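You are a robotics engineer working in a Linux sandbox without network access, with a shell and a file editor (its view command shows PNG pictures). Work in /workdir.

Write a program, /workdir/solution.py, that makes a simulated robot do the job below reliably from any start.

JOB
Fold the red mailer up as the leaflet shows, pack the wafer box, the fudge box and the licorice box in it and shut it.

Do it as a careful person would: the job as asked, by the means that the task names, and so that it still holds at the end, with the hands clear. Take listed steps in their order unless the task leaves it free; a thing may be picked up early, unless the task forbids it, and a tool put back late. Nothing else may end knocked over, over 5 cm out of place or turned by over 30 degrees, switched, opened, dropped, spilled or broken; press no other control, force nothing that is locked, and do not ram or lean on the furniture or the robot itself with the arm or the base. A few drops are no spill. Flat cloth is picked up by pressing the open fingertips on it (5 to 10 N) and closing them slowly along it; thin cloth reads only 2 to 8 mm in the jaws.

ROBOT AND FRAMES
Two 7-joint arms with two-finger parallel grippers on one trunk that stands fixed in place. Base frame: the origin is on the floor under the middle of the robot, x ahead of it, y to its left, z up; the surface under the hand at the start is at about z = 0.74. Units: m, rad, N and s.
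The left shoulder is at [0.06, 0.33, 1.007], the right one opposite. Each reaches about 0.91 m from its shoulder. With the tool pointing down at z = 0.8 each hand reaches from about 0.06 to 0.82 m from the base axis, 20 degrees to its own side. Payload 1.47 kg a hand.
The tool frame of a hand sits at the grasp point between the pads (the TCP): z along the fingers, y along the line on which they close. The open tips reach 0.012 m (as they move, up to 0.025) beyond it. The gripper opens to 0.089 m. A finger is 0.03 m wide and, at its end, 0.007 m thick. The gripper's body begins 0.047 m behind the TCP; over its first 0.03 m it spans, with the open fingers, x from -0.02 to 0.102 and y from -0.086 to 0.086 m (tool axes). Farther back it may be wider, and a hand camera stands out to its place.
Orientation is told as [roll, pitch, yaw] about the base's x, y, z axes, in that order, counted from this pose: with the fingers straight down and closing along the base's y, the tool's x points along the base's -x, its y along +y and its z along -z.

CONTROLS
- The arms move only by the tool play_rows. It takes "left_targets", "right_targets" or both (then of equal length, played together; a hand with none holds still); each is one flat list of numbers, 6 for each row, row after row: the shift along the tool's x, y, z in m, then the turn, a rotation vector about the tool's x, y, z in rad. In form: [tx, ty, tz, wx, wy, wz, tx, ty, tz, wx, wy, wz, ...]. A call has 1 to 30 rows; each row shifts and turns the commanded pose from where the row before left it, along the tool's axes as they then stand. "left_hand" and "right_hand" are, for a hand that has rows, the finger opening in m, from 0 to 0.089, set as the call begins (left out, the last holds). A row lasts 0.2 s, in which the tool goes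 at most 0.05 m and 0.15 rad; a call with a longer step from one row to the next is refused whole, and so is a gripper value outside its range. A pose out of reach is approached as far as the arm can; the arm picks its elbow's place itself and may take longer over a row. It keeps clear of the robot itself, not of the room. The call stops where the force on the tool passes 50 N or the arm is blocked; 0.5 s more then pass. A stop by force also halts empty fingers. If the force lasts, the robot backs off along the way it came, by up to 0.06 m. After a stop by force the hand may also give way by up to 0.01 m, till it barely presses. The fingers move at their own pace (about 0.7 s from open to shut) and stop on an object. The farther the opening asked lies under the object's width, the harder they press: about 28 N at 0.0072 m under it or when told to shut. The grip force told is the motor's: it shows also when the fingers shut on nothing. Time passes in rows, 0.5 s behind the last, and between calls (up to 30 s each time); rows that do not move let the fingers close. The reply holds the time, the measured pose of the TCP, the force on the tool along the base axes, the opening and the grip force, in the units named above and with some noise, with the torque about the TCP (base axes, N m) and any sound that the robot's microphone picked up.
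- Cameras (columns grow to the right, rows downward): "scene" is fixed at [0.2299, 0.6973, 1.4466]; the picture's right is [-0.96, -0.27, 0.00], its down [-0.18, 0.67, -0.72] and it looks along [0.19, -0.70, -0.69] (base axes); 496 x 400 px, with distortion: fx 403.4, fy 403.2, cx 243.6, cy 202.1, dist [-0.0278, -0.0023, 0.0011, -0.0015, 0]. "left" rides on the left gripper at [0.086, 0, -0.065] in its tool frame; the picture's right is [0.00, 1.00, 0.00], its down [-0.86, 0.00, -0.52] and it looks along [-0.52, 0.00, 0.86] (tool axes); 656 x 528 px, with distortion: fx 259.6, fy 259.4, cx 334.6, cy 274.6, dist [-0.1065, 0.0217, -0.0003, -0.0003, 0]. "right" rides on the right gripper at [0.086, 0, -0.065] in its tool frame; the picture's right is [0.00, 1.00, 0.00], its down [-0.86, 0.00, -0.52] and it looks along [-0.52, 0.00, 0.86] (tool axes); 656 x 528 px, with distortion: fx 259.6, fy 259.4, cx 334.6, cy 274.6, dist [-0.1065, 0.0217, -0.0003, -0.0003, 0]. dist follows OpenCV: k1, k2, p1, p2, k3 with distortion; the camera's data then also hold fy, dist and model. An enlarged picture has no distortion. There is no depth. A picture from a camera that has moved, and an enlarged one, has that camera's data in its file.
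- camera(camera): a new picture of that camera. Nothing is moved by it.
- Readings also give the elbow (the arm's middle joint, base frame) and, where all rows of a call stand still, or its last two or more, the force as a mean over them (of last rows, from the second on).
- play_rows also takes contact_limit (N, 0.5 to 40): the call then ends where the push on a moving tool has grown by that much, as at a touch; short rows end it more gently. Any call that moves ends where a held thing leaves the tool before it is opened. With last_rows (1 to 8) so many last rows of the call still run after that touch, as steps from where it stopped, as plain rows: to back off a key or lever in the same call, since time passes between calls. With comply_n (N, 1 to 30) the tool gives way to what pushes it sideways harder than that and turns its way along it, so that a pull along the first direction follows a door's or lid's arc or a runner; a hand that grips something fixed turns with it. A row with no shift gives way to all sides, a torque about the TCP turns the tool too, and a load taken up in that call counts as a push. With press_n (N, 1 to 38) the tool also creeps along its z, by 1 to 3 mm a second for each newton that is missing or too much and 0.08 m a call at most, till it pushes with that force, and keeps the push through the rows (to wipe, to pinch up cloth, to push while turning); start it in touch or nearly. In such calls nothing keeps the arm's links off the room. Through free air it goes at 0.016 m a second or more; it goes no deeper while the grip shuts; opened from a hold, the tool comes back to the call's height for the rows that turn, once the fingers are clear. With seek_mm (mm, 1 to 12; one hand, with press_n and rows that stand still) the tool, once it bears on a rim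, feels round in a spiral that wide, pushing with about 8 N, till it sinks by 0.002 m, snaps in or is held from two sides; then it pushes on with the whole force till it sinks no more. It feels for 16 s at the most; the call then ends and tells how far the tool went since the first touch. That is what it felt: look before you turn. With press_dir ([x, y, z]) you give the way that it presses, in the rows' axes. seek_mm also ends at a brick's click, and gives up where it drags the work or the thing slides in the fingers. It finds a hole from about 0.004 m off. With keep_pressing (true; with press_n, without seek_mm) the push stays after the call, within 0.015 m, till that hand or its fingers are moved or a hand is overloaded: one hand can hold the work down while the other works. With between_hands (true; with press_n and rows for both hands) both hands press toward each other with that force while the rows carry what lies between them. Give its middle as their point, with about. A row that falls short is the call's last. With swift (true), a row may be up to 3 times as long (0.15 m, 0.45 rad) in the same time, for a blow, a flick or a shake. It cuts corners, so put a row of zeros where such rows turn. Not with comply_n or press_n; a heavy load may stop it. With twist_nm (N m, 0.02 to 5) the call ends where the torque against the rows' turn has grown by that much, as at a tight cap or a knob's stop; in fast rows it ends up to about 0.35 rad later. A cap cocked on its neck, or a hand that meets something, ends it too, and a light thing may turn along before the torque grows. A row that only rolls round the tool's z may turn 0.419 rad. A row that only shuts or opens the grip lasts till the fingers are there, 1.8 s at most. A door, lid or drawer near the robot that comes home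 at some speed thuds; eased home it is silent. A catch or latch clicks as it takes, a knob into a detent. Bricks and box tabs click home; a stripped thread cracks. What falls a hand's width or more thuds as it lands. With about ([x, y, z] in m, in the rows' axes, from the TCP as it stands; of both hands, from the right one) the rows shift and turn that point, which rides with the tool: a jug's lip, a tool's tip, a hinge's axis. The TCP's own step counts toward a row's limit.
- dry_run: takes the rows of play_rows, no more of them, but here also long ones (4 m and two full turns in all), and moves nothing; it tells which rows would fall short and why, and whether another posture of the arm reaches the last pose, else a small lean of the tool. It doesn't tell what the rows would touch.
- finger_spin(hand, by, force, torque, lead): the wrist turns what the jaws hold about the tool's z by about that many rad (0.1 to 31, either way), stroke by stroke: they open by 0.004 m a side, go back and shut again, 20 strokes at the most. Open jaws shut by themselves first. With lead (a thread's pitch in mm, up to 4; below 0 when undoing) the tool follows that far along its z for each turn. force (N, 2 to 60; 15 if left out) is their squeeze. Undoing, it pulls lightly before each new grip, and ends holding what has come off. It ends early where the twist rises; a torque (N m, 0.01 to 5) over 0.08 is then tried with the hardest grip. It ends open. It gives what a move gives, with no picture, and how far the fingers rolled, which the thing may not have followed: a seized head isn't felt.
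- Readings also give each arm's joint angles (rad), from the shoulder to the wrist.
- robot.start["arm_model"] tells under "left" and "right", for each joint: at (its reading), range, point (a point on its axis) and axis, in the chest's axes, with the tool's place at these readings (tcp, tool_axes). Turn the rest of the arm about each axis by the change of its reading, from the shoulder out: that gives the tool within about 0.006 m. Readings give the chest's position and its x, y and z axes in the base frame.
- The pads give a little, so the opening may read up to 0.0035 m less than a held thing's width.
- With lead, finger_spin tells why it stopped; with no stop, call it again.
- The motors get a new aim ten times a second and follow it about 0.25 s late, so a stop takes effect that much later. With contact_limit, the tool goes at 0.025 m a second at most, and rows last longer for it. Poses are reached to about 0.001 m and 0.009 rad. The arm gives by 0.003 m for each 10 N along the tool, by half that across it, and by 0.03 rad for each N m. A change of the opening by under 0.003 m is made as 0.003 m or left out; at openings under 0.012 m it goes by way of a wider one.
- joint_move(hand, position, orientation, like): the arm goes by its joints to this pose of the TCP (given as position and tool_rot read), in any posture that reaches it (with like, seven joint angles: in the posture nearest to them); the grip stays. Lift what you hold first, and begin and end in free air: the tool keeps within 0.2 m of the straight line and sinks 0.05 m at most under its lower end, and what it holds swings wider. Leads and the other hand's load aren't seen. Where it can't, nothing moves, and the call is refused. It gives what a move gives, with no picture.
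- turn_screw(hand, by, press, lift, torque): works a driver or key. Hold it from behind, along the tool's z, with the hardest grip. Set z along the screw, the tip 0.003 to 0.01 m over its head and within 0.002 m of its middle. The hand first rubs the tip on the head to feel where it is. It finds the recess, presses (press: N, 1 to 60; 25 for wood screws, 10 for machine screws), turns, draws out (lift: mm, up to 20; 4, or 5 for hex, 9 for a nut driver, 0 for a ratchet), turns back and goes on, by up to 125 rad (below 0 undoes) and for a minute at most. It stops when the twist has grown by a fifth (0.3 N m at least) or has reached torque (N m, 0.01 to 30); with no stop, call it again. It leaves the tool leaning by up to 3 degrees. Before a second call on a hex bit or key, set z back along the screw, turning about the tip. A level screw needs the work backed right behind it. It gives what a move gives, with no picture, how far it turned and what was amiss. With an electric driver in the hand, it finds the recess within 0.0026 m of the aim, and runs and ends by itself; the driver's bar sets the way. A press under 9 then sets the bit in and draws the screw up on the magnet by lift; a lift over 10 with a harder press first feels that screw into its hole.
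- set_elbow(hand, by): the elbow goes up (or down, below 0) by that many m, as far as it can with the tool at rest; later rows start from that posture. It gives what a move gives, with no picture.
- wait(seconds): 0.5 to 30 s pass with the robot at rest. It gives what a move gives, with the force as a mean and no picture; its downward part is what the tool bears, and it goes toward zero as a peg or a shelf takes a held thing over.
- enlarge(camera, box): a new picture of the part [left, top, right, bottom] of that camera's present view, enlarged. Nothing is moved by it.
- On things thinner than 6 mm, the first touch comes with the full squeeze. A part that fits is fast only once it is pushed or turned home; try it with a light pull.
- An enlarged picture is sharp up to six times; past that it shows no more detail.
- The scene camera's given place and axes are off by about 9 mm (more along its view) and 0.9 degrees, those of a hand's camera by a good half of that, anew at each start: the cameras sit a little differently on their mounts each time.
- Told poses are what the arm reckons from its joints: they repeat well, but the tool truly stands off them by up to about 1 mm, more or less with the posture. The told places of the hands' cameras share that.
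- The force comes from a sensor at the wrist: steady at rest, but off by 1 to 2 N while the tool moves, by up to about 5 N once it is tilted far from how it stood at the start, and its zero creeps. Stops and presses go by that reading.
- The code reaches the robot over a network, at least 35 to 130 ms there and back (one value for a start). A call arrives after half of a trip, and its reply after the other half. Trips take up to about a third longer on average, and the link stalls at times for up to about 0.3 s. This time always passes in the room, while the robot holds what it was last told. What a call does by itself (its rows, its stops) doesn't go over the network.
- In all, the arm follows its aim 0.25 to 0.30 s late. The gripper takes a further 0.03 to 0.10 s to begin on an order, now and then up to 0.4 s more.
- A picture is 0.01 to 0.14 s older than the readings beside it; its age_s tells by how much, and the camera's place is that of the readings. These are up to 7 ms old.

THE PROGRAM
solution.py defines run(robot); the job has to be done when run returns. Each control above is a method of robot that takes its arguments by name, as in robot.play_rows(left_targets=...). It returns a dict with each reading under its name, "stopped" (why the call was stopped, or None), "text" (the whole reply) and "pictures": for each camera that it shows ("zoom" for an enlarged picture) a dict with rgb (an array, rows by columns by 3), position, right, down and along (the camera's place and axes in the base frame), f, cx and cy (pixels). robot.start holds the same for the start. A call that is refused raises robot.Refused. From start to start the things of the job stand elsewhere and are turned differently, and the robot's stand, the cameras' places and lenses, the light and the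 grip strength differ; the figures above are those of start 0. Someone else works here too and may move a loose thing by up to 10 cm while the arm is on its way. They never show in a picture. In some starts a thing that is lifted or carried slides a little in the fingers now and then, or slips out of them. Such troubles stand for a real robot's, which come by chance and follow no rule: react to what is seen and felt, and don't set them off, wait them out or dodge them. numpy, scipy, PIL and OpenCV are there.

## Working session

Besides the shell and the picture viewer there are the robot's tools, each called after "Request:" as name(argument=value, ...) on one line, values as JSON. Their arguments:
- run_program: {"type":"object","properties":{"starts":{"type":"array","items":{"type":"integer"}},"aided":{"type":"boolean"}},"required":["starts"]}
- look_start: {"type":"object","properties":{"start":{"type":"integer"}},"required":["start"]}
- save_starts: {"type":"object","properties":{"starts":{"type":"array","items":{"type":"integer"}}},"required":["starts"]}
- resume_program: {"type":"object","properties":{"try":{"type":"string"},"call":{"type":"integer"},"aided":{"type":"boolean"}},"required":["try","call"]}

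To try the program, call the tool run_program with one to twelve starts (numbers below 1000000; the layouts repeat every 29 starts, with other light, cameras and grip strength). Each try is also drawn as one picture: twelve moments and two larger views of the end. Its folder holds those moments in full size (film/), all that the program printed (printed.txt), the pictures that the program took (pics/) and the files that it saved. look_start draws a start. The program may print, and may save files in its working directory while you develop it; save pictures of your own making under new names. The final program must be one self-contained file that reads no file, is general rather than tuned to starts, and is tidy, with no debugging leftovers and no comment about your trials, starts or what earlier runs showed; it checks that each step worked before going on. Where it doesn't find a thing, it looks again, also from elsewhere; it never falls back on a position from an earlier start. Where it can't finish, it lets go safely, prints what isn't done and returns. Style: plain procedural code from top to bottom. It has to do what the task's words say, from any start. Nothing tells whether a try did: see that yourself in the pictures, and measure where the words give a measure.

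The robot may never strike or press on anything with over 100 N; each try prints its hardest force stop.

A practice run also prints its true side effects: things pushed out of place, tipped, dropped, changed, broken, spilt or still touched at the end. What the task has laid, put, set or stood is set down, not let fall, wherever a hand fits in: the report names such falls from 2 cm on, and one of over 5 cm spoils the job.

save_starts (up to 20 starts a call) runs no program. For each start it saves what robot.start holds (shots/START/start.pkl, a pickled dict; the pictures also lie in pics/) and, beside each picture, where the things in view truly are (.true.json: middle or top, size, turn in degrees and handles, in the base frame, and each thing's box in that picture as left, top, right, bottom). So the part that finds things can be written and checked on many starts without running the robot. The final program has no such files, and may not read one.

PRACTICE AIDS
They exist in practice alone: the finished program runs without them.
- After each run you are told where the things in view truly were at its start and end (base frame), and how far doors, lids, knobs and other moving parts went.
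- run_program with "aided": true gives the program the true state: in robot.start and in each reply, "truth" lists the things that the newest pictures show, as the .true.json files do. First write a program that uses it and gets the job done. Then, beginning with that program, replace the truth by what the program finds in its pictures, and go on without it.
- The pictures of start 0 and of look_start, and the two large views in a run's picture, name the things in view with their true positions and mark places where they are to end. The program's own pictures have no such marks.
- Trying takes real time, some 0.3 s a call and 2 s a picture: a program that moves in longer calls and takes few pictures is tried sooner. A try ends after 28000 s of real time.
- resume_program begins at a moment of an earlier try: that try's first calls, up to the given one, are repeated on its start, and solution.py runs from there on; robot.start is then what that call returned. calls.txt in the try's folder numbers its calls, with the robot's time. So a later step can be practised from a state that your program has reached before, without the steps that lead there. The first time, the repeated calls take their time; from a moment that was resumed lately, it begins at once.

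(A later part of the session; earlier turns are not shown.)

Request:
run_program(starts=[2048,2078,2093,2134,2168,2200])

```text
start 2048: the program ran to its end; ended at 1290 s after 736 calls; force stops 0; side effects: none; picture: runs/117_start2048/film.png
truly, at the start (base frame, m): red mailer middle [0.448, 0.173, 0.741], turned -52.0 degrees; wafer box middle [0.396, -0.206, 0.758], turned 106.0 degrees; red mailer inside top [0.451, 0.175, 0.743], turned -52.0 degrees; fudge box middle [0.475, -0.176, 0.759], turned 111.0 degrees; licorice box middle [0.555, -0.147, 0.758], turned 116.0 degrees; treat board middle [0.475, -0.176, 0.744], turned 111.0 degrees; red mailer front wall middle [0.383, 0.122, 0.741], turned to 0.0 degrees (shut 90.0, open 0.0); red mailer back wall middle [0.514, 0.224, 0.741], turned to -0.0 degrees (shut 90.0, open 0.0); red mailer left outer wall middle [0.371, 0.272, 0.741], turned to -0.0 degrees (shut 90.0, open 0.0); red mailer left front ear middle [0.314, 0.212, 0.741], turned to -0.0 degrees (shut 90.0, open 0.0); red mailer left back ear middle [0.443, 0.312, 0.741], turned to 0.0 degrees (shut 90.0, open 0.0); red mailer left wall top middle [0.35, 0.299, 0.741], turned to -0.0 degrees (shut 90.0, open 0.0); red mailer right outer wall middle [0.525, 0.074, 0.741], turned to -0.0 degrees (shut 90.0, open 0.0); red mailer right front ear middle [0.452, 0.034, 0.741], turned to -0.0 degrees (shut 90.0, open 0.0); red mailer right back ear middle [0.581, 0.134, 0.741], turned to 0.0 degrees (shut 90.0, open 0.0); red mailer left inner wall middle [0.329, 0.326, 0.741], turned to 0.0 degrees (shut 90.0, open 0.0)
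truly, at the end (base frame, m): red mailer left wall top middle [0.495, 0.279, 0.804], turned to 92.7 degrees (shut 90.0, open 0.0); treat board middle [0.475, -0.176, 0.744], turned 111.0 degrees; red mailer left outer wall middle [0.495, 0.282, 0.773], turned to 89.6 degrees (shut 90.0, open 0.0); red mailer left lid wing middle [0.496, 0.269, 0.779], turned to 95.0 degrees (shut 90.0, open 0.0); red mailer left inner wall middle [0.495, 0.275, 0.774], turned to 86.6 degrees (shut 90.0, open 0.0); red mailer right wall top middle [0.48, 0.099, 0.804], turned to 93.1 degrees (shut 90.0, open 0.0); red mailer lid middle [0.488, 0.189, 0.802], turned to 91.4 degrees (shut 90.0, open 0.0); red mailer right outer wall middle [0.479, 0.096, 0.773], turned to 89.6 degrees (shut 90.0, open 0.0); red mailer right lid wing middle [0.482, 0.109, 0.779], turned to 93.9 degrees (shut 90.0, open 0.0); red mailer right inner wall middle [0.48, 0.103, 0.773], turned to 86.3 degrees (shut 90.0, open 0.0); red mailer front wall middle [0.436, 0.193, 0.773], turned to 89.3 degrees (shut 90.0, open 0.0); red mailer back wall middle [0.538, 0.185, 0.773], turned to 91.1 degrees (shut 90.0, open 0.0)
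truly, parts that move: red mailer front wall turns from 90 (shut) to 0 (open) degrees: 0 at the start, 0 to 148.1 on the way, 89.3 at the end; red mailer back wall turns from 90 (shut) to 0 (open) degrees: -0 at the start, -0 to 145.7 on the way, 91.1 at the end; red mailer left outer wall turns from 90 (shut) to 0 (open) degrees: -0 at the start, -0 to 90.6 on the way, 89.6 at the end; red mailer left front ear turns from 90 (shut) to 0 (open) degrees: -0 at the start, -32.9 to 168.5 on the way, 89.4 at the end; red mailer left back ear turns from 90 (shut) to 0 (open) degrees: 0 at the start, -9.4 to 172 on the way, 89.4 at the end; red mailer left wall top turns from 90 (shut) to 0 (open) degrees: -0 at the start, -0.2 to 94.5 on the way, 92.7 at the end; red mailer right outer wall turns from 90 (shut) to 0 (open) degrees: -0 at the start, -0 to 90.7 on the way, 89.6 at the end; red mailer right front ear turns from 90 (shut) to 0 (open) degrees: -0 at the start, -32.9 to 161.2 on the way, 89.4 at the end
The mailer is folded, packed and shut.

start 2078: the program ran to its end; ended at 1269 s after 740 calls; force stops 0; side effects: none; picture: runs/117_start2078/film.png
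truly, at the start (base frame, m): red mailer middle [0.354, 0.152, 0.741], turned -110.0 degrees; wafer box middle [0.569, -0.174, 0.758], turned -101.0 degrees; red mailer inside top [0.357, 0.151, 0.743], turned -110.0 degrees; fudge box middle [0.485, -0.165, 0.759], turned -96.0 degrees; licorice box middle [0.4, -0.155, 0.758], turned -91.0 degrees; treat board middle [0.485, -0.165, 0.744], turned -96.0 degrees; red mailer back wall middle [0.432, 0.123, 0.741], turned to -0.0 degrees (shut 90.0, open 0.0); red mailer right lid wing middle [0.472, -0.003, 0.741], turned to 0.0 degrees (shut 90.0, open 0.0); red mailer right inner wall middle [0.287, -0.03, 0.741], turned to -0.0 degrees (shut 90.0, open 0.0); red mailer right back ear middle [0.391, 0.018, 0.741], turned to 0.0 degrees (shut 90.0, open 0.0); red mailer front wall middle [0.276, 0.181, 0.741], turned to 0.0 degrees (shut 90.0, open 0.0); red mailer right outer wall middle [0.31, 0.035, 0.741], turned to -0.0 degrees (shut 90.0, open 0.0); red mailer right wall top middle [0.298, 0.002, 0.741], turned to -0.0 degrees (shut 90.0, open 0.0); red mailer left back ear middle [0.469, 0.23, 0.741], turned to 0.0 degrees (shut 90.0, open 0.0); red mailer lid middle [0.508, 0.095, 0.741], turned to -0.0 degrees (shut 90.0, open 0.0); red mailer right front ear middle [0.238, 0.075, 0.741], turned to -0.0 degrees (shut 90.0, open 0.0)
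truly, at the end (base frame, m): red mailer left wall top middle [0.53, 0.283, 0.805], turned to 87.9 degrees (shut 90.0, open 0.0); treat board middle [0.485, -0.165, 0.744], turned -96.0 degrees; red mailer left outer wall middle [0.53, 0.286, 0.773], turned to 89.6 degrees (shut 90.0, open 0.0); red mailer left lid wing middle [0.531, 0.273, 0.779], turned to 93.7 degrees (shut 90.0, open 0.0); red mailer left inner wall middle [0.53, 0.279, 0.774], turned to 91.4 degrees (shut 90.0, open 0.0); red mailer right wall top middle [0.517, 0.103, 0.804], turned to 92.2 degrees (shut 90.0, open 0.0); red mailer lid middle [0.524, 0.193, 0.802], turned to 91.4 degrees (shut 90.0, open 0.0); red mailer front wall middle [0.472, 0.197, 0.773], turned to 89.3 degrees (shut 90.0, open 0.0); red mailer right outer wall middle [0.517, 0.1, 0.773], turned to 89.6 degrees (shut 90.0, open 0.0); red mailer right inner wall middle [0.518, 0.107, 0.774], turned to 87.1 degrees (shut 90.0, open 0.0); red mailer back wall middle [0.574, 0.19, 0.773], turned to 91.1 degrees (shut 90.0, open 0.0)
truly, parts that move: red mailer back wall turns from 90 (shut) to 0 (open) degrees: -0 at the start, -0 to 145.2 on the way, 91.1 at the end; red mailer right lid wing turns from 90 (shut) to 0 (open) degrees: 0 at the start, -3 to 170.6 on the way, 98.6 at the end; red mailer right inner wall turns from 90 (shut) to 0 (open) degrees: -0 at the start, -0 to 138.4 on the way, 87.1 at the end; red mailer right back ear turns from 90 (shut) to 0 (open) degrees: 0 at the start, -20.7 to 171.9 on the way, 89.5 at the end; red mailer front wall turns from 90 (shut) to 0 (open) degrees: 0 at the start, 0 to 148.1 on the way, 89.3 at the end; red mailer right outer wall turns from 90 (shut) to 0 (open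) degrees: -0 at the start, -0 to 90.9 on the way, 89.6 at the end; red mailer right wall top turns from 90 (shut) to 0 (open) degrees: -0 at the start, -0.2 to 94.1 on the way, 92.2 at the end; red mailer left back ear turns from 90 (shut) to 0 (open) degrees: 0 at the start, -8.5 to 172 on the way, 89.5 at the end
The mailer is folded, packed and shut.

start 2093: the program ran to its end; ended at 1297 s after 771 calls; force stops 0; side effects: none; picture: runs/117_start2093/film.png
truly, at the start (base frame, m): red mailer middle [0.538, 0.146, 0.741], turned -116.0 degrees; wafer box middle [0.745, -0.31, 0.758], turned -143.0 degrees; red mailer inside top [0.542, 0.144, 0.743], turned -116.0 degrees; fudge box middle [0.689, -0.246, 0.759], turned -138.0 degrees; licorice box middle [0.632, -0.182, 0.758], turned -133.0 degrees; red mailer front wall middle [0.464, 0.182, 0.741], turned to 0.0 degrees (shut 90.0, open 0.0); red mailer right front ear middle [0.416, 0.08, 0.741], turned to -0.0 degrees (shut 90.0, open 0.0); red mailer left front ear middle [0.514, 0.283, 0.741], turned to -0.0 degrees (shut 90.0, open 0.0); red mailer right outer wall middle [0.484, 0.034, 0.741], turned to -0.0 degrees (shut 90.0, open 0.0); red mailer right inner wall middle [0.454, -0.028, 0.741], turned to -0.0 degrees (shut 90.0, open 0.0); red mailer right wall top middle [0.469, 0.002, 0.741], turned to -0.0 degrees (shut 90.0, open 0.0); red mailer left outer wall middle [0.593, 0.258, 0.741], turned to -0.0 degrees (shut 90.0, open 0.0); red mailer back wall middle [0.613, 0.11, 0.741], turned to -0.0 degrees (shut 90.0, open 0.0); red mailer left wall top middle [0.608, 0.29, 0.741], turned to -0.0 degrees (shut 90.0, open 0.0); red mailer right back ear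 middle [0.563, 0.009, 0.741], turned to 0.0 degrees (shut 90.0, open 0.0); red mailer left back ear middle [0.661, 0.212, 0.741], turned to 0.0 degrees (shut 90.0, open 0.0)
truly, at the end (base frame, m): red mailer left wall top middle [0.475, 0.261, 0.804], turned to 92.3 degrees (shut 90.0, open 0.0); red mailer left outer wall middle [0.475, 0.265, 0.773], turned to 89.6 degrees (shut 90.0, open 0.0); red mailer left lid wing middle [0.478, 0.252, 0.779], turned to 94.5 degrees (shut 90.0, open 0.0); red mailer left inner wall middle [0.476, 0.258, 0.774], turned to 87.0 degrees (shut 90.0, open 0.0); red mailer right wall top middle [0.488, 0.081, 0.804], turned to 92.3 degrees (shut 90.0, open 0.0); red mailer right outer wall middle [0.488, 0.078, 0.773], turned to 89.6 degrees (shut 90.0, open 0.0); red mailer right inner wall middle [0.487, 0.085, 0.774], turned to 87.1 degrees (shut 90.0, open 0.0); red mailer right lid wing middle [0.488, 0.092, 0.779], turned to 95.6 degrees (shut 90.0, open 0.0); red mailer lid middle [0.482, 0.171, 0.802], turned to 91.4 degrees (shut 90.0, open 0.0); red mailer front wall middle [0.43, 0.168, 0.773], turned to 89.3 degrees (shut 90.0, open 0.0); red mailer back wall middle [0.532, 0.175, 0.773], turned to 91.1 degrees (shut 90.0, open 0.0); treat board middle [0.689, -0.246, 0.744], turned -138.0 degrees
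truly, parts that move: red mailer front wall turns from 90 (shut) to 0 (open) degrees: 0 at the start, 0 to 147.9 on the way, 89.3 at the end; red mailer right front ear turns from 90 (shut) to 0 (open) degrees: -0 at the start, -31.7 to 165 on the way, 90.1 at the end; red mailer left front ear turns from 90 (shut) to 0 (open) degrees: -0 at the start, -31.7 to 165.1 on the way, 89.4 at the end; red mailer right outer wall turns from 90 (shut) to 0 (open) degrees: -0 at the start, -0 to 90.6 on the way, 89.6 at the end; red mailer right inner wall turns from 90 (shut) to 0 (open) degrees: -0 at the start, -0 to 139.3 on the way, 87.1 at the end; red mailer right wall top turns from 90 (shut) to 0 (open) degrees: -0 at the start, -0.2 to 94.5 on the way, 92.3 at the end; red mailer left outer wall turns from 90 (shut) to 0 (open) degrees: -0 at the start, -0 to 90.6 on the way, 89.6 at the end; red mailer back wall turns from 90 (shut) to 0 (open) degrees: -0 at the start, -0 to 145.1 on the way, 91.1 at the end
The mailer is folded, packed and shut.

start 2134: the program ran to its end; ended at 1266 s after 749 calls; force stops 0; side effects: none; picture: runs/117_start2134/film.png
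truly, at the start (base frame, m): red mailer middle [0.306, 0.197, 0.741], turned -93.0 degrees; wafer box middle [0.51, -0.07, 0.758], turned -42.0 degrees; red mailer inside top [0.31, 0.197, 0.743], turned -93.0 degrees; fudge box middle [0.459, -0.138, 0.759], turned -37.0 degrees; licorice box middle [0.408, -0.207, 0.758], turned -32.0 degrees; treat board middle [0.459, -0.138, 0.744], turned -37.0 degrees; red mailer left back ear middle [0.393, 0.305, 0.741], turned to 0.0 degrees (shut 90.0, open 0.0); red mailer back wall middle [0.389, 0.193, 0.741], turned to -0.0 degrees (shut 90.0, open 0.0); red mailer right inner wall middle [0.296, 0.003, 0.741], turned to -0.0 degrees (shut 90.0, open 0.0); red mailer left lid wing middle [0.476, 0.293, 0.741], turned to 0.0 degrees (shut 90.0, open 0.0); red mailer lid middle [0.47, 0.188, 0.741], turned to -0.0 degrees (shut 90.0, open 0.0); red mailer left outer wall middle [0.313, 0.322, 0.741], turned to -0.0 degrees (shut 90.0, open 0.0); red mailer left wall top middle [0.314, 0.357, 0.741], turned to -0.0 degrees (shut 90.0, open 0.0); red mailer right wall top middle [0.298, 0.037, 0.741], turned to -0.0 degrees (shut 90.0, open 0.0); red mailer right lid wing middle [0.465, 0.083, 0.741], turned to 0.0 degrees (shut 90.0, open 0.0); red mailer right back ear middle [0.382, 0.08, 0.741], turned to 0.0 degrees (shut 90.0, open 0.0)
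truly, at the end (base frame, m): red mailer left wall top middle [0.481, 0.349, 0.804], turned to 92.4 degrees (shut 90.0, open 0.0); red mailer left lid wing middle [0.48, 0.339, 0.779], turned to 95.3 degrees (shut 90.0, open 0.0); red mailer left outer wall middle [0.482, 0.352, 0.773], turned to 89.6 degrees (shut 90.0, open 0.0); red mailer left inner wall middle [0.48, 0.346, 0.774], turned to 87.0 degrees (shut 90.0, open 0.0); treat board middle [0.459, -0.138, 0.744], turned -37.0 degrees; red mailer lid middle [0.461, 0.261, 0.802], turned to 91.4 degrees (shut 90.0, open 0.0); red mailer front wall middle [0.41, 0.273, 0.773], turned to 89.3 degrees (shut 90.0, open 0.0); red mailer tuck flap middle [0.413, 0.273, 0.772], turned to 88.2 degrees (shut 90.0, open 0.0); red mailer back wall middle [0.51, 0.25, 0.773], turned to 91.1 degrees (shut 90.0, open 0.0); red mailer right wall top middle [0.44, 0.174, 0.804], turned to 93.3 degrees (shut 90.0, open 0.0); red mailer right inner wall middle [0.44, 0.177, 0.773], turned to 86.1 degrees (shut 90.0, open 0.0); red mailer right outer wall middle [0.439, 0.17, 0.773], turned to 89.6 degrees (shut 90.0, open 0.0)
truly, parts that move: red mailer left back ear turns from 90 (shut) to 0 (open) degrees: 0 at the start, -9.9 to 169.8 on the way, 89.4 at the end; red mailer back wall turns from 90 (shut) to 0 (open) degrees: -0 at the start, -0.1 to 146 on the way, 91.1 at the end; red mailer right inner wall turns from 90 (shut) to 0 (open) degrees: -0 at the start, -0.4 to 140.3 on the way, 86.1 at the end; red mailer left lid wing turns from 90 (shut) to 0 (open) degrees: 0 at the start, -1.7 to 165.9 on the way, 95.3 at the end; red mailer lid turns from 90 (shut) to 0 (open) degrees: -0 at the start, -2.2 to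 91.5 on the way, 91.4 at the end; red mailer left outer wall turns from 90 (shut) to 0 (open) degrees: -0 at the start, -0 to 90.6 on the way, 89.6 at the end; red mailer left wall top turns from 90 (shut) to 0 (open) degrees: -0 at the start, -0.2 to 94.9 on the way, 92.4 at the end; red mailer right wall top turns from 90 (shut) to 0 (open) degrees: -0 at the start, -0.3 to 93.9 on the way, 93.3 at the end
The mailer is folded, packed and shut.

start 2168: the program ran to its end; ended at 1295 s after 754 calls; force stops 0; side effects: none; picture: runs/117_start2168/film.png
truly, at the start (base frame, m): red mailer middle [0.447, 0.102, 0.741], turned -69.0 degrees; wafer box middle [0.428, -0.378, 0.758], turned 140.0 degrees; red mailer inside top [0.451, 0.104, 0.743], turned -69.0 degrees; fudge box middle [0.477, -0.309, 0.759], turned 145.0 degrees; licorice box middle [0.526, -0.24, 0.758], turned 150.0 degrees; treat board middle [0.477, -0.309, 0.744], turned 145.0 degrees; red mailer front wall middle [0.37, 0.072, 0.741], turned to 0.0 degrees (shut 90.0, open 0.0); red mailer left front ear middle [0.33, 0.178, 0.741], turned to -0.0 degrees (shut 90.0, open 0.0); red mailer left outer wall middle [0.402, 0.219, 0.741], turned to -0.0 degrees (shut 90.0, open 0.0); red mailer right front ear middle [0.411, -0.032, 0.741], turned to -0.0 degrees (shut 90.0, open 0.0); red mailer back wall middle [0.524, 0.132, 0.741], turned to -0.0 degrees (shut 90.0, open 0.0); red mailer left wall top middle [0.389, 0.251, 0.741], turned to -0.0 degrees (shut 90.0, open 0.0); red mailer right outer wall middle [0.492, -0.014, 0.741], turned to -0.0 degrees (shut 90.0, open 0.0); red mailer left back ear middle [0.482, 0.237, 0.741], turned to 0.0 degrees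 (shut 90.0, open 0.0); red mailer left inner wall middle [0.377, 0.283, 0.741], turned to -0.0 degrees (shut 90.0, open 0.0); red mailer right wall top middle [0.504, -0.047, 0.741], turned to -0.0 degrees (shut 90.0, open 0.0)
truly, at the end (base frame, m): red mailer left wall top middle [0.501, 0.261, 0.804], turned to 93.0 degrees (shut 90.0, open 0.0); red mailer left outer wall middle [0.501, 0.264, 0.773], turned to 89.6 degrees (shut 90.0, open 0.0); red mailer right wall top middle [0.493, 0.081, 0.804], turned to 92.7 degrees (shut 90.0, open 0.0); red mailer left lid wing middle [0.502, 0.251, 0.779], turned to 92.8 degrees (shut 90.0, open 0.0); red mailer left inner wall middle [0.501, 0.257, 0.773], turned to 86.3 degrees (shut 90.0, open 0.0); treat board middle [0.477, -0.309, 0.744], turned 145.0 degrees; red mailer right outer wall middle [0.493, 0.077, 0.773], turned to 89.6 degrees (shut 90.0, open 0.0); red mailer right inner wall middle [0.493, 0.084, 0.774], turned to 86.7 degrees (shut 90.0, open 0.0); red mailer lid middle [0.497, 0.171, 0.802], turned to 91.4 degrees (shut 90.0, open 0.0); red mailer front wall middle [0.445, 0.173, 0.773], turned to 89.3 degrees (shut 90.0, open 0.0); red mailer back wall middle [0.548, 0.169, 0.773], turned to 91.1 degrees (shut 90.0, open 0.0)
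truly, parts that move: red mailer front wall turns from 90 (shut) to 0 (open) degrees: 0 at the start, 0 to 147.9 on the way, 89.3 at the end; red mailer left front ear turns from 90 (shut) to 0 (open) degrees: -0 at the start, -31.6 to 165.4 on the way, 89.4 at the end; red mailer left outer wall turns from 90 (shut) to 0 (open) degrees: -0 at the start, -0 to 90.5 on the way, 89.6 at the end; red mailer right front ear turns from 90 (shut) to 0 (open) degrees: -0 at the start, -31.6 to 162.4 on the way, 89.4 at the end; red mailer back wall turns from 90 (shut) to 0 (open) degrees: -0 at the start, -0 to 145.5 on the way, 91.1 at the end; red mailer left wall top turns from 90 (shut) to 0 (open) degrees: -0 at the start, -0.2 to 94.9 on the way, 93 at the end; red mailer right outer wall turns from 90 (shut) to 0 (open) degrees: -0 at the start, -0 to 90.7 on the way, 89.6 at the end; red mailer left back ear turns from 90 (shut) to 0 (open) degrees: 0 at the start, -21.5 to 172 on the way, 89.4 at the end
The mailer is folded, packed and shut.

start 2200: the program ran to its end; ended at 1261 s after 728 calls; force stops 0; side effects: none; picture: runs/117_start2200/film.png
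truly, at the start (base frame, m): red mailer middle [0.461, 0.172, 0.741], turned -137.0 degrees; wafer box middle [0.552, -0.254, 0.758], turned -121.0 degrees; red mailer inside top [0.464, 0.169, 0.743], turned -137.0 degrees; fudge box middle [0.476, -0.217, 0.759], turned -116.0 degrees; licorice box middle [0.399, -0.179, 0.758], turned -111.0 degrees; treat board middle [0.476, -0.217, 0.744], turned -116.0 degrees; red mailer back wall middle [0.518, 0.111, 0.741], turned to -0.0 degrees (shut 90.0, open 0.0); red mailer right outer wall middle [0.37, 0.086, 0.741], turned to -0.0 degrees (shut 90.0, open 0.0); red mailer front wall middle [0.404, 0.232, 0.741], turned to 0.0 degrees (shut 90.0, open 0.0); red mailer right back ear middle [0.435, 0.035, 0.741], turned to 0.0 degrees (shut 90.0, open 0.0); red mailer right front ear middle [0.323, 0.154, 0.741], turned to -0.0 degrees (shut 90.0, open 0.0); red mailer right wall top middle [0.345, 0.062, 0.741], turned to -0.0 degrees (shut 90.0, open 0.0); red mailer right inner wall middle [0.32, 0.039, 0.741], turned to -0.0 degrees (shut 90.0, open 0.0); red mailer left outer wall middle [0.552, 0.258, 0.741], turned to -0.0 degrees (shut 90.0, open 0.0); red mailer lid middle [0.574, 0.052, 0.741], turned to -0.0 degrees (shut 90.0, open 0.0); red mailer left back ear middle [0.599, 0.19, 0.741], turned to 0.0 degrees (shut 90.0, open 0.0)
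truly, at the end (base frame, m): red mailer left wall top middle [0.47, 0.268, 0.804], turned to 93.0 degrees (shut 90.0, open 0.0); treat board middle [0.476, -0.217, 0.744], turned -116.0 degrees; red mailer left outer wall middle [0.47, 0.271, 0.773], turned to 89.6 degrees (shut 90.0, open 0.0); red mailer left lid wing middle [0.472, 0.257, 0.779], turned to 95.2 degrees (shut 90.0, open 0.0); red mailer left inner wall middle [0.47, 0.264, 0.774], turned to 86.4 degrees (shut 90.0, open 0.0); red mailer right wall top middle [0.476, 0.087, 0.804], turned to 92.8 degrees (shut 90.0, open 0.0); red mailer right outer wall middle [0.477, 0.084, 0.773], turned to 89.6 degrees (shut 90.0, open 0.0); red mailer right inner wall middle [0.476, 0.091, 0.774], turned to 86.5 degrees (shut 90.0, open 0.0); red mailer right lid wing middle [0.478, 0.098, 0.779], turned to 95.4 degrees (shut 90.0, open 0.0); red mailer lid middle [0.473, 0.177, 0.802], turned to 91.4 degrees (shut 90.0, open 0.0); red mailer front wall middle [0.421, 0.175, 0.773], turned to 89.2 degrees (shut 90.0, open 0.0); red mailer back wall middle [0.524, 0.179, 0.773], turned to 91.1 degrees (shut 90.0, open 0.0)
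truly, parts that move: red mailer back wall turns from 90 (shut) to 0 (open) degrees: -0 at the start, -0 to 146.1 on the way, 91.1 at the end; red mailer right outer wall turns from 90 (shut) to 0 (open) degrees: -0 at the start, -0.1 to 90.5 on the way, 89.6 at the end; red mailer front wall turns from 90 (shut) to 0 (open) degrees: 0 at the start, 0 to 148.1 on the way, 89.2 at the end; red mailer right back ear turns from 90 (shut) to 0 (open) degrees: 0 at the start, -23.2 to 162 on the way, 90.3 at the end; red mailer right front ear turns from 90 (shut) to 0 (open) degrees: -0 at the start, -32.6 to 164.8 on the way, 90.1 at the end; red mailer right wall top turns from 90 (shut) to 0 (open) degrees: -0 at the start, -0.2 to 94.7 on the way, 92.8 at the end; red mailer right inner wall turns from 90 (shut) to 0 (open) degrees: -0 at the start, -0 to 140.1 on the way, 86.5 at the end; red mailer left outer wall turns from 90 (shut) to 0 (open) degrees: -0 at the start, -0 to 90.8 on the way, 89.6 at the end
The mailer is folded, packed and shut.
```

```bash
cd /workdir && cmp solution.py tmp/final_v5.py && echo SAME && ls -d runs/11[7-9]_* && python tmp/fin.py tmp/fin117.png runs/117_*
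```

```text
SAME
runs/117_start2048
runs/117_start2078
runs/117_start2093
runs/117_start2134
runs/117_start2168
runs/117_start2200
```

View /workdir/tmp/fin117.png

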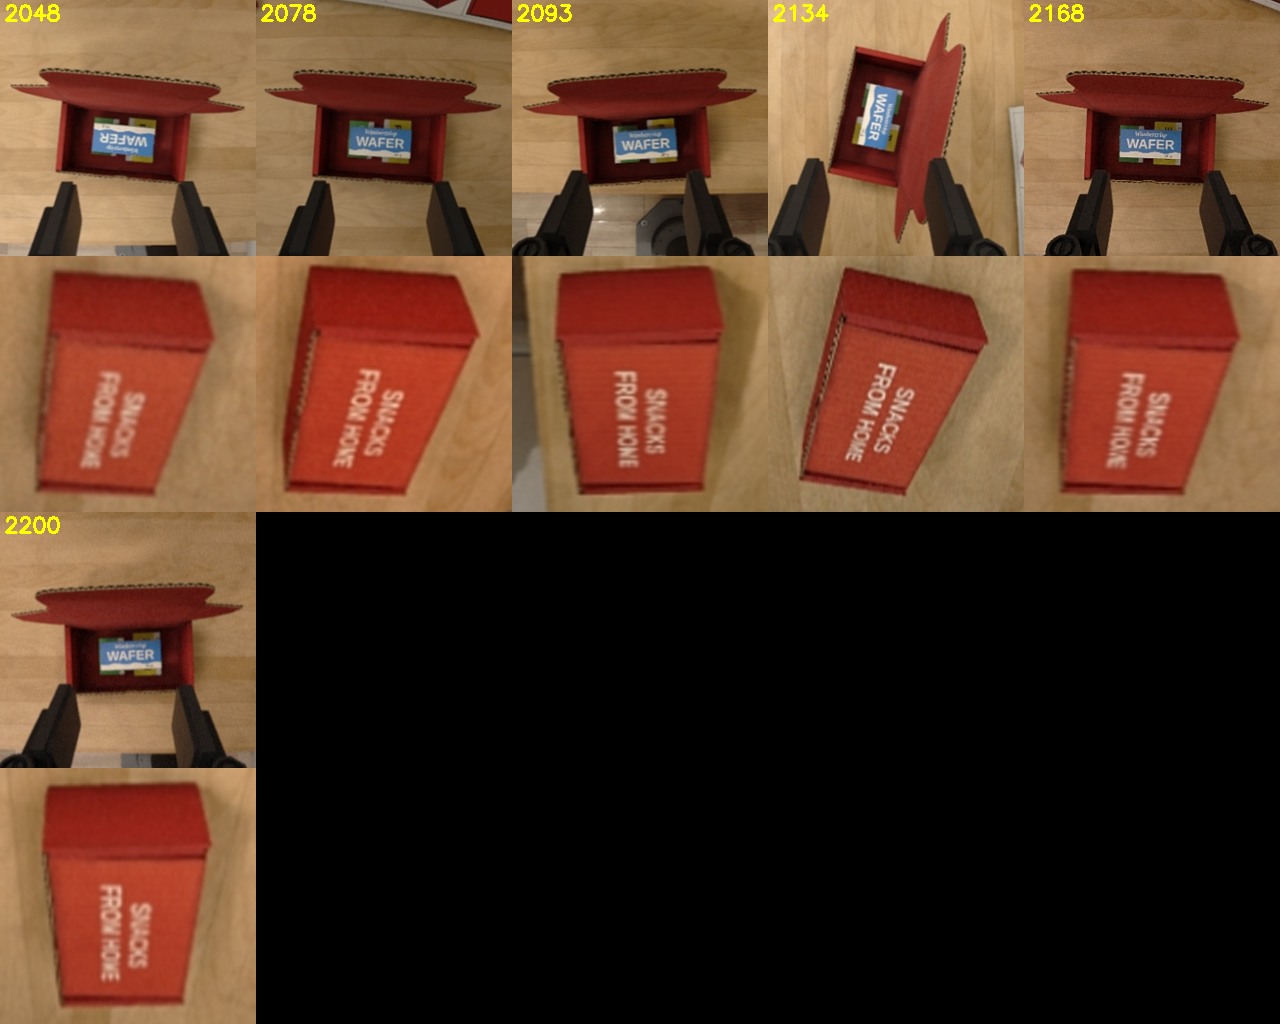

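Request:
run_program(starts=[3016,3046,3077,3111,3144,3187])

```text
start 3016: the program ran to its end; ended at 1425 s after 791 calls; force stops 0; side effects: none; picture: runs/118_start3016/film.png
truly, at the start (base frame, m): red mailer middle [0.318, 0.139, 0.741], turned -92.0 degrees; wafer box middle [0.402, -0.331, 0.758], turned 144.0 degrees; red mailer inside top [0.322, 0.139, 0.743], turned -92.0 degrees; fudge box middle [0.445, -0.258, 0.759], turned 149.0 degrees; licorice box middle [0.489, -0.185, 0.758], turned 154.0 degrees; red mailer lid middle [0.482, 0.132, 0.741], turned to -0.0 degrees (shut 90.0, open 0.0); red mailer right lid wing middle [0.478, 0.027, 0.741], turned to 0.0 degrees (shut 90.0, open 0.0); red mailer back wall middle [0.401, 0.136, 0.741], turned to -0.0 degrees (shut 90.0, open 0.0); red mailer right back ear middle [0.395, 0.023, 0.741], turned to 0.0 degrees (shut 90.0, open 0.0); treat board middle [0.445, -0.258, 0.744], turned 149.0 degrees; red mailer tuck flap middle [0.56, 0.129, 0.741], turned to -0.0 degrees (shut 90.0, open 0.0); red mailer left lid wing middle [0.486, 0.237, 0.741], turned to 0.0 degrees (shut 90.0, open 0.0); red mailer right outer wall middle [0.313, 0.014, 0.741], turned to -0.0 degrees (shut 90.0, open 0.0); red mailer left back ear middle [0.404, 0.248, 0.741], turned to 0.0 degrees (shut 90.0, open 0.0); red mailer right wall top middle [0.311, -0.021, 0.741], turned to -0.0 degrees (shut 90.0, open 0.0); red mailer right inner wall middle [0.31, -0.055, 0.741], turned to -0.0 degrees (shut 90.0, open 0.0)
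truly, at the end (base frame, m): red mailer left wall top middle [0.504, 0.273, 0.804], turned to 93.2 degrees (shut 90.0, open 0.0); treat board middle [0.445, -0.258, 0.744], turned 149.0 degrees; red mailer left outer wall middle [0.504, 0.276, 0.773], turned to 89.6 degrees (shut 90.0, open 0.0); red mailer left lid wing middle [0.505, 0.263, 0.779], turned to 93.4 degrees (shut 90.0, open 0.0); red mailer left inner wall middle [0.504, 0.269, 0.773], turned to 86.2 degrees (shut 90.0, open 0.0); red mailer right wall top middle [0.494, 0.092, 0.804], turned to 92.3 degrees (shut 90.0, open 0.0); red mailer lid middle [0.499, 0.182, 0.802], turned to 91.4 degrees (shut 90.0, open 0.0); red mailer right outer wall middle [0.494, 0.089, 0.773], turned to 89.6 degrees (shut 90.0, open 0.0); red mailer right inner wall middle [0.494, 0.096, 0.774], turned to 87.0 degrees (shut 90.0, open 0.0); red mailer right lid wing middle [0.496, 0.104, 0.779], turned to 97.9 degrees (shut 90.0, open 0.0); red mailer front wall middle [0.447, 0.185, 0.773], turned to 89.3 degrees (shut 90.0, open 0.0); red mailer back wall middle [0.55, 0.18, 0.773], turned to 91.1 degrees (shut 90.0, open 0.0)
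truly, parts that move: red mailer lid turns from 90 (shut) to 0 (open) degrees: -0 at the start, -2.6 to 91.5 on the way, 91.4 at the end; red mailer right lid wing turns from 90 (shut) to 0 (open) degrees: 0 at the start, -3.8 to 170 on the way, 97.9 at the end; red mailer back wall turns from 90 (shut) to 0 (open) degrees: -0 at the start, -0 to 145.4 on the way, 91.1 at the end; red mailer right back ear turns from 90 (shut) to 0 (open) degrees: 0 at the start, -21.2 to 172 on the way, 89.5 at the end; red mailer tuck flap turns from 90 (shut) to 0 (open) degrees: -0 at the start, -0.3 to 114.3 on the way, 88.1 at the end; red mailer left lid wing turns from 90 (shut) to 0 (open) degrees: 0 at the start, -2.3 to 164.1 on the way, 93.4 at the end; red mailer right outer wall turns from 90 (shut) to 0 (open) degrees: -0 at the start, -0 to 90.5 on the way, 89.6 at the end; red mailer left back ear turns from 90 (shut) to 0 (open) degrees: 0 at the start, -21.2 to 172 on the way, 89.5 at the end
The mailer is folded, packed and shut.

start 3046: the program ran to its end; ended at 1318 s after 799 calls; force stops 0; side effects: none; picture: runs/118_start3046/film.png
truly, at the start (base frame, m): red mailer middle [0.559, 0.11, 0.741], turned -39.0 degrees; wafer box middle [0.673, -0.379, 0.758], turned -134.0 degrees; red mailer inside top [0.562, 0.113, 0.743], turned -39.0 degrees; fudge box middle [0.607, -0.325, 0.759], turned -129.0 degrees; licorice box middle [0.542, -0.271, 0.758], turned -124.0 degrees; red mailer left front ear middle [0.421, 0.117, 0.741], turned to -0.0 degrees (shut 90.0, open 0.0); red mailer left outer wall middle [0.462, 0.188, 0.741], turned to -0.0 degrees (shut 90.0, open 0.0); red mailer front wall middle [0.507, 0.045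, 0.741], turned to 0.0 degrees (shut 90.0, open 0.0); red mailer left wall top middle [0.435, 0.21, 0.741], turned to -0.0 degrees (shut 90.0, open 0.0); treat board middle [0.607, -0.325, 0.744], turned -129.0 degrees; red mailer left inner wall middle [0.409, 0.231, 0.741], turned to -0.0 degrees (shut 90.0, open 0.0); red mailer left back ear middle [0.523, 0.244, 0.741], turned to 0.0 degrees (shut 90.0, open 0.0); red mailer back wall middle [0.612, 0.174, 0.741], turned to -0.0 degrees (shut 90.0, open 0.0); red mailer right front ear middle [0.596, -0.025, 0.741], turned to -0.0 degrees (shut 90.0, open 0.0); red mailer right outer wall middle [0.657, 0.031, 0.741], turned to -0.0 degrees (shut 90.0, open 0.0); red mailer left lid wing middle [0.581, 0.303, 0.741], turned to 0.0 degrees (shut 90.0, open 0.0)
truly, at the end (base frame, m): red mailer left wall top middle [0.475, 0.259, 0.804], turned to 93.0 degrees (shut 90.0, open 0.0); red mailer left outer wall middle [0.475, 0.263, 0.773], turned to 89.6 degrees (shut 90.0, open 0.0); red mailer left lid wing middle [0.477, 0.25, 0.779], turned to 93.9 degrees (shut 90.0, open 0.0); red mailer left inner wall middle [0.475, 0.256, 0.773], turned to 86.3 degrees (shut 90.0, open 0.0); red mailer right wall top middle [0.486, 0.079, 0.804], turned to 92.8 degrees (shut 90.0, open 0.0); red mailer right outer wall middle [0.487, 0.076, 0.773], turned to 89.6 degrees (shut 90.0, open 0.0); red mailer right lid wing middle [0.487, 0.089, 0.779], turned to 93.8 degrees (shut 90.0, open 0.0); red mailer right inner wall middle [0.486, 0.083, 0.774], turned to 86.5 degrees (shut 90.0, open 0.0); red mailer lid middle [0.481, 0.169, 0.802], turned to 91.4 degrees (shut 90.0, open 0.0); red mailer front wall middle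 [0.429, 0.166, 0.773], turned to 89.3 degrees (shut 90.0, open 0.0); treat board middle [0.607, -0.325, 0.744], turned -129.0 degrees; red mailer back wall middle [0.532, 0.173, 0.773], turned to 91.1 degrees (shut 90.0, open 0.0)
truly, parts that move: red mailer left front ear turns from 90 (shut) to 0 (open) degrees: -0 at the start, -30.7 to 164.2 on the way, 89.4 at the end; red mailer left outer wall turns from 90 (shut) to 0 (open) degrees: -0 at the start, -0 to 90.8 on the way, 89.6 at the end; red mailer front wall turns from 90 (shut) to 0 (open) degrees: 0 at the start, 0 to 147.7 on the way, 89.3 at the end; red mailer left wall top turns from 90 (shut) to 0 (open) degrees: -0 at the start, -0.2 to 94.5 on the way, 93 at the end; red mailer left inner wall turns from 90 (shut) to 0 (open) degrees: -0 at the start, -0 to 138.3 on the way, 86.3 at the end; red mailer left back ear turns from 90 (shut) to 0 (open) degrees: 0 at the start, -18.3 to 172 on the way, 89.4 at the end; red mailer back wall turns from 90 (shut) to 0 (open) degrees: -0 at the start, -0 to 144.3 on the way, 91.1 at the end; red mailer right front ear turns from 90 (shut) to 0 (open) degrees: -0 at the start, -30.7 to 162.9 on the way, 90 at the end
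Trouble while trying to pack the wafer box: the box slipped out of the fingers.
The mailer is folded, packed and shut.

start 3077: the program ran to its end; ended at 1329 s after 796 calls; force stops 0; side effects: none; picture: runs/118_start3077/film.png
truly, at the start (base frame, m): red mailer middle [0.413, 0.024, 0.741], turned -124.0 degrees; wafer box middle [0.487, -0.306, 0.758], turned -65.0 degrees; red mailer inside top [0.417, 0.021, 0.743], turned -124.0 degrees; fudge box middle [0.414, -0.349, 0.759], turned -60.0 degrees; licorice box middle [0.34, -0.391, 0.758], turned -55.0 degrees; treat board middle [0.414, -0.349, 0.744], turned -60.0 degrees; red mailer left back ear middle [0.544, 0.071, 0.741], turned to 0.0 degrees (shut 90.0, open 0.0); red mailer back wall middle [0.482, -0.023, 0.741], turned to -0.0 degrees (shut 90.0, open 0.0); red mailer left outer wall middle [0.484, 0.127, 0.741], turned to -0.0 degrees (shut 90.0, open 0.0); red mailer left lid wing middle [0.608, 0.018, 0.741], turned to 0.0 degrees (shut 90.0, open 0.0); red mailer lid middle [0.549, -0.069, 0.741], turned to -0.0 degrees (shut 90.0, open 0.0); red mailer left wall top middle [0.503, 0.156, 0.741], turned to -0.0 degrees (shut 90.0, open 0.0); red mailer left inner wall middle [0.522, 0.184, 0.741], turned to -0.0 degrees (shut 90.0, open 0.0); red mailer left front ear middle [0.409, 0.162, 0.741], turned to -0.0 degrees (shut 90.0, open 0.0); red mailer front wall middle [0.345, 0.07, 0.741], turned to 0.0 degrees (shut 90.0, open 0.0); red mailer right back ear middle [0.418, -0.115, 0.741], turned to 0.0 degrees (shut 90.0, open 0.0)
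truly, at the end (base frame, m): red mailer left wall top middle [0.506, 0.262, 0.804], turned to 92.7 degrees (shut 90.0, open 0.0); red mailer left outer wall middle [0.506, 0.265, 0.773], turned to 89.6 degrees (shut 90.0, open 0.0); red mailer right wall top middle [0.502, 0.082, 0.804], turned to 92.4 degrees (shut 90.0, open 0.0); red mailer left lid wing middle [0.507, 0.252, 0.779], turned to 94.1 degrees (shut 90.0, open 0.0); red mailer left inner wall middle [0.506, 0.258, 0.774], turned to 86.6 degrees (shut 90.0, open 0.0); red mailer right outer wall middle [0.502, 0.078, 0.773], turned to 89.6 degrees (shut 90.0, open 0.0); red mailer right lid wing middle [0.504, 0.091, 0.779], turned to 94.1 degrees (shut 90.0, open 0.0); red mailer right inner wall middle [0.502, 0.085, 0.774], turned to 87.0 degrees (shut 90.0, open 0.0); treat board middle [0.414, -0.349, 0.744], turned -60.0 degrees; red mailer lid middle [0.504, 0.172, 0.802], turned to 91.4 degrees (shut 90.0, open 0.0); red mailer front wall middle [0.452, 0.173, 0.773], turned to 89.3 degrees (shut 90.0, open 0.0); red mailer back wall middle [0.555, 0.171, 0.773], turned to 91.1 degrees (shut 90.0, open 0.0)
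truly, parts that move: red mailer left back ear turns from 90 (shut) to 0 (open) degrees: 0 at the start, -19.8 to 163.3 on the way, 89.4 at the end; red mailer back wall turns from 90 (shut) to 0 (open) degrees: -0 at the start, -0 to 144.8 on the way, 91.1 at the end; red mailer left outer wall turns from 90 (shut) to 0 (open) degrees: -0 at the start, -0 to 91.3 on the way, 89.6 at the end; red mailer left lid wing turns from 90 (shut) to 0 (open) degrees: 0 at the start, -1.5 to 164.3 on the way, 94.1 at the end; red mailer lid turns from 90 (shut) to 0 (open) degrees: -0 at the start, -0.9 to 91.5 on the way, 91.4 at the end; red mailer left wall top turns from 90 (shut) to 0 (open) degrees: -0 at the start, -0.2 to 94.5 on the way, 92.7 at the end; red mailer left inner wall turns from 90 (shut) to 0 (open) degrees: -0 at the start, -0 to 136.4 on the way, 86.6 at the end; red mailer left front ear turns from 90 (shut) to 0 (open) degrees: -0 at the start, -30.8 to 163.6 on the way, 89.4 at the end
The mailer is folded, packed and shut.

start 3111: the program ran to its end; ended at 1234 s after 740 calls; force stops 0; side effects: none; picture: runs/118_start3111/film.png
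truly, at the start (base frame, m): red mailer middle [0.559, 0.191, 0.741], turned -74.0 degrees; wafer box middle [0.488, -0.17, 0.758], turned 66.0 degrees; red mailer inside top [0.562, 0.192, 0.743], turned -74.0 degrees; fudge box middle [0.569, -0.197, 0.759], turned 71.0 degrees; licorice box middle [0.649, -0.225, 0.758], turned 76.0 degrees; red mailer front wall middle [0.479, 0.168, 0.741], turned to 0.0 degrees (shut 90.0, open 0.0); treat board middle [0.569, -0.197, 0.744], turned 71.0 degrees; red mailer left front ear middle [0.449, 0.277, 0.741], turned to -0.0 degrees (shut 90.0, open 0.0); red mailer right front ear middle [0.512, 0.06, 0.741], turned to -0.0 degrees (shut 90.0, open 0.0); red mailer left outer wall middle [0.524, 0.311, 0.741], turned to -0.0 degrees (shut 90.0, open 0.0); red mailer right outer wall middle [0.593, 0.071, 0.741], turned to -0.0 degrees (shut 90.0, open 0.0); red mailer left wall top middle [0.514, 0.345, 0.741], turned to -0.0 degrees (shut 90.0, open 0.0); red mailer right wall top middle [0.603, 0.038, 0.741], turned to -0.0 degrees (shut 90.0, open 0.0); red mailer back wall middle [0.639, 0.214, 0.741], turned to -0.0 degrees (shut 90.0, open 0.0); red mailer left inner wall middle [0.505, 0.377, 0.741], turned to -0.0 degrees (shut 90.0, open 0.0); red mailer left back ear middle [0.606, 0.322, 0.741], turned to 0.0 degrees (shut 90.0, open 0.0)
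truly, at the end (base frame, m): red mailer left wall top middle [0.47, 0.282, 0.804], turned to 93.3 degrees (shut 90.0, open 0.0); red mailer left outer wall middle [0.469, 0.285, 0.773], turned to 89.6 degrees (shut 90.0, open 0.0); red mailer left lid wing middle [0.472, 0.273, 0.779], turned to 93.3 degrees (shut 90.0, open 0.0); red mailer left inner wall middle [0.47, 0.278, 0.773], turned to 86.0 degrees (shut 90.0, open 0.0); treat board middle [0.569, -0.197, 0.744], turned 71.0 degrees; red mailer right wall top middle [0.48, 0.102, 0.804], turned to 93.1 degrees (shut 90.0, open 0.0); red mailer lid middle [0.475, 0.192, 0.802], turned to 91.4 degrees (shut 90.0, open 0.0); red mailer right outer wall middle [0.481, 0.099, 0.773], turned to 89.6 degrees (shut 90.0, open 0.0); red mailer right inner wall middle [0.48, 0.106, 0.773], turned to 86.3 degrees (shut 90.0, open 0.0); red mailer right lid wing middle [0.481, 0.112, 0.779], turned to 95.7 degrees (shut 90.0, open 0.0); red mailer front wall middle [0.423, 0.189, 0.773], turned to 89.3 degrees (shut 90.0, open 0.0); red mailer back wall middle [0.526, 0.195, 0.773], turned to 91.1 degrees (shut 90.0, open 0.0)
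truly, parts that move: red mailer front wall turns from 90 (shut) to 0 (open) degrees: 0 at the start, 0 to 147.9 on the way, 89.3 at the end; red mailer left front ear turns from 90 (shut) to 0 (open) degrees: -0 at the start, -31.8 to 166.7 on the way, 89.4 at the end; red mailer right front ear turns from 90 (shut) to 0 (open) degrees: -0 at the start, -31.8 to 166 on the way, 90.1 at the end; red mailer left outer wall turns from 90 (shut) to 0 (open) degrees: -0 at the start, -0 to 90.5 on the way, 89.6 at the end; red mailer right outer wall turns from 90 (shut) to 0 (open) degrees: -0 at the start, -0.1 to 90.6 on the way, 89.6 at the end; red mailer left wall top turns from 90 (shut) to 0 (open) degrees: -0 at the start, -0.2 to 94.9 on the way, 93.3 at the end; red mailer right wall top turns from 90 (shut) to 0 (open) degrees: -0 at the start, -0.2 to 94.9 on the way, 93.1 at the end; red mailer back wall turns from 90 (shut) to 0 (open) degrees: -0 at the start, -0 to 145.8 on the way, 91.1 at the end
The mailer is folded, packed and shut.

start 3144: the program ran to its end; ended at 1253 s after 730 calls; force stops 0; side effects: none; picture: runs/118_start3144/film.png
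truly, at the start (base frame, m): red mailer middle [0.51, 0.027, 0.741], turned -26.0 degrees; wafer box middle [0.567, -0.412, 0.758], turned 166.0 degrees; red mailer inside top [0.511, 0.031, 0.743], turned -26.0 degrees; fudge box middle [0.58, -0.328, 0.759], turned 171.0 degrees; licorice box middle [0.593, -0.244, 0.758], turned 176.0 degrees; treat board middle [0.58, -0.328, 0.744], turned 171.0 degrees; red mailer front wall middle [0.473, -0.047, 0.741], turned to 0.0 degrees (shut 90.0, open 0.0); red mailer left front ear middle [0.373, 0.004, 0.741], turned to -0.0 degrees (shut 90.0, open 0.0); red mailer left outer wall middle [0.398, 0.083, 0.741], turned to -0.0 degrees (shut 90.0, open 0.0); red mailer back wall middle [0.546, 0.102, 0.741], turned to -0.0 degrees (shut 90.0, open 0.0); red mailer left wall top middle [0.366, 0.098, 0.741], turned to 0.0 degrees (shut 90.0, open 0.0); red mailer left back ear middle [0.445, 0.15, 0.741], turned to 0.0 degrees (shut 90.0, open 0.0); red mailer right front ear middle [0.574, -0.096, 0.741], turned to -0.0 degrees (shut 90.0, open 0.0); red mailer left inner wall middle [0.336, 0.113, 0.741], turned to 0.0 degrees (shut 90.0, open 0.0); red mailer right outer wall middle [0.622, -0.028, 0.741], turned to -0.0 degrees (shut 90.0, open 0.0); red mailer right back ear middle [0.647, 0.051, 0.741], turned to 0.0 degrees (shut 90.0, open 0.0)
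truly, at the end (base frame, m): red mailer left wall top middle [0.47, 0.267, 0.804], turned to 91.7 degrees (shut 90.0, open 0.0); red mailer left outer wall middle [0.47, 0.27, 0.773], turned to 89.6 degrees (shut 90.0, open 0.0); red mailer left lid wing middle [0.472, 0.257, 0.779], turned to 94.6 degrees (shut 90.0, open 0.0); red mailer left inner wall middle [0.47, 0.263, 0.774], turned to 87.7 degrees (shut 90.0, open 0.0); red mailer right wall top middle [0.483, 0.087, 0.804], turned to 92.8 degrees (shut 90.0, open 0.0); red mailer right outer wall middle [0.483, 0.084, 0.773], turned to 89.6 degrees (shut 90.0, open 0.0); red mailer right lid wing middle [0.484, 0.097, 0.779], turned to 93.4 degrees (shut 90.0, open 0.0); red mailer right inner wall middle [0.482, 0.091, 0.774], turned to 86.5 degrees (shut 90.0, open 0.0); red mailer lid middle [0.477, 0.177, 0.802], turned to 91.4 degrees (shut 90.0, open 0.0); treat board middle [0.58, -0.328, 0.744], turned 171.0 degrees; red mailer front wall middle [0.425, 0.173, 0.773], turned to 89.2 degrees (shut 90.0, open 0.0); red mailer back wall middle [0.527, 0.181, 0.773], turned to 91.1 degrees (shut 90.0, open 0.0)
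truly, parts that move: red mailer front wall turns from 90 (shut) to 0 (open) degrees: 0 at the start, 0 to 147.9 on the way, 89.2 at the end; red mailer left front ear turns from 90 (shut) to 0 (open) degrees: -0 at the start, -32.1 to 170.9 on the way, 89.4 at the end; red mailer left outer wall turns from 90 (shut) to 0 (open) degrees: -0 at the start, -0 to 90.7 on the way, 89.6 at the end; red mailer back wall turns from 90 (shut) to 0 (open) degrees: -0 at the start, -0 to 145.4 on the way, 91.1 at the end; red mailer left wall top turns from 90 (shut) to 0 (open) degrees: 0 at the start, -0.1 to 94.1 on the way, 91.7 at the end; red mailer left back ear turns from 90 (shut) to 0 (open) degrees: 0 at the start, -21.4 to 172 on the way, 89.4 at the end; red mailer right front ear turns from 90 (shut) to 0 (open) degrees: -0 at the start, -32.1 to 164.4 on the way, 89.9 at the end; red mailer left inner wall turns from 90 (shut) to 0 (open) degrees: 0 at the start, 0 to 139.2 on the way, 87.7 at the end
The mailer is folded, packed and shut.

start 3187: the program ran to its end; ended at 1280 s after 747 calls; force stops 0; side effects: none; picture: runs/118_start3187/film.png
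truly, at the start (base frame, m): red mailer middle [0.557, 0.037, 0.741], turned -125.0 degrees; wafer box middle [0.603, -0.371, 0.758], turned -153.0 degrees; red mailer inside top [0.56, 0.035, 0.743], turned -125.0 degrees; fudge box middle [0.557, -0.299, 0.759], turned -148.0 degrees; licorice box middle [0.512, -0.227, 0.758], turned -143.0 degrees; red mailer front wall middle [0.489, 0.084, 0.741], turned to 0.0 degrees (shut 90.0, open 0.0); red mailer left front ear middle [0.554, 0.176, 0.741], turned to -0.0 degrees (shut 90.0, open 0.0); red mailer right front ear middle [0.426, -0.009, 0.741], turned to -0.0 degrees (shut 90.0, open 0.0); treat board middle [0.557, -0.299, 0.744], turned -148.0 degrees; red mailer left outer wall middle [0.628, 0.14, 0.741], turned to -0.0 degrees (shut 90.0, open 0.0); red mailer right outer wall middle [0.486, -0.066, 0.741], turned to -0.0 degrees (shut 90.0, open 0.0); red mailer left wall top middle [0.648, 0.168, 0.741], turned to -0.0 degrees (shut 90.0, open 0.0); red mailer right wall top middle [0.466, -0.095, 0.741], turned to -0.0 degrees (shut 90.0, open 0.0); red mailer back wall middle [0.625, -0.01, 0.741], turned to -0.0 degrees (shut 90.0, open 0.0); red mailer right inner wall middle [0.447, -0.123, 0.741], turned to -0.0 degrees (shut 90.0, open 0.0); red mailer left inner wall middle [0.667, 0.196, 0.741], turned to -0.0 degrees (shut 90.0, open 0.0)
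truly, at the end (base frame, m): red mailer left wall top middle [0.494, 0.265, 0.804], turned to 93.1 degrees (shut 90.0, open 0.0); red mailer left outer wall middle [0.494, 0.269, 0.773], turned to 89.6 degrees (shut 90.0, open 0.0); red mailer left lid wing middle [0.496, 0.254, 0.78], turned to 98.6 degrees (shut 90.0, open 0.0); red mailer left inner wall middle [0.494, 0.261, 0.773], turned to 86.3 degrees (shut 90.0, open 0.0); red mailer right wall top middle [0.494, 0.085, 0.804], turned to 92.5 degrees (shut 90.0, open 0.0); red mailer right outer wall middle [0.494, 0.082, 0.773], turned to 89.6 degrees (shut 90.0, open 0.0); red mailer right inner wall middle [0.494, 0.089, 0.774], turned to 86.8 degrees (shut 90.0, open 0.0); red mailer right lid wing middle [0.495, 0.095, 0.779], turned to 95.2 degrees (shut 90.0, open 0.0); treat board middle [0.557, -0.299, 0.744], turned -148.0 degrees; red mailer lid middle [0.494, 0.175, 0.802], turned to 91.4 degrees (shut 90.0, open 0.0); red mailer front wall middle [0.442, 0.175, 0.773], turned to 89.3 degrees (shut 90.0, open 0.0); red mailer back wall middle [0.545, 0.175, 0.773], turned to 91.1 degrees (shut 90.0, open 0.0)
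truly, parts that move: red mailer front wall turns from 90 (shut) to 0 (open) degrees: 0 at the start, 0 to 147.7 on the way, 89.3 at the end; red mailer left front ear turns from 90 (shut) to 0 (open) degrees: -0 at the start, -30.9 to 169 on the way, 89.4 at the end; red mailer right front ear turns from 90 (shut) to 0 (open) degrees: -0 at the start, -30.9 to 166.8 on the way, 90.1 at the end; red mailer left outer wall turns from 90 (shut) to 0 (open) degrees: -0 at the start, -0 to 91 on the way, 89.6 at the end; red mailer right outer wall turns from 90 (shut) to 0 (open) degrees: -0 at the start, -0 to 91 on the way, 89.6 at the end; red mailer left wall top turns from 90 (shut) to 0 (open) degrees: -0 at the start, -0.2 to 94.2 on the way, 93.1 at the end; red mailer right wall top turns from 90 (shut) to 0 (open) degrees: -0 at the start, -0.2 to 94.6 on the way, 92.5 at the end; red mailer back wall turns from 90 (shut) to 0 (open) degrees: -0 at the start, -0 to 145.1 on the way, 91.1 at the end
The mailer is folded, packed and shut.
```

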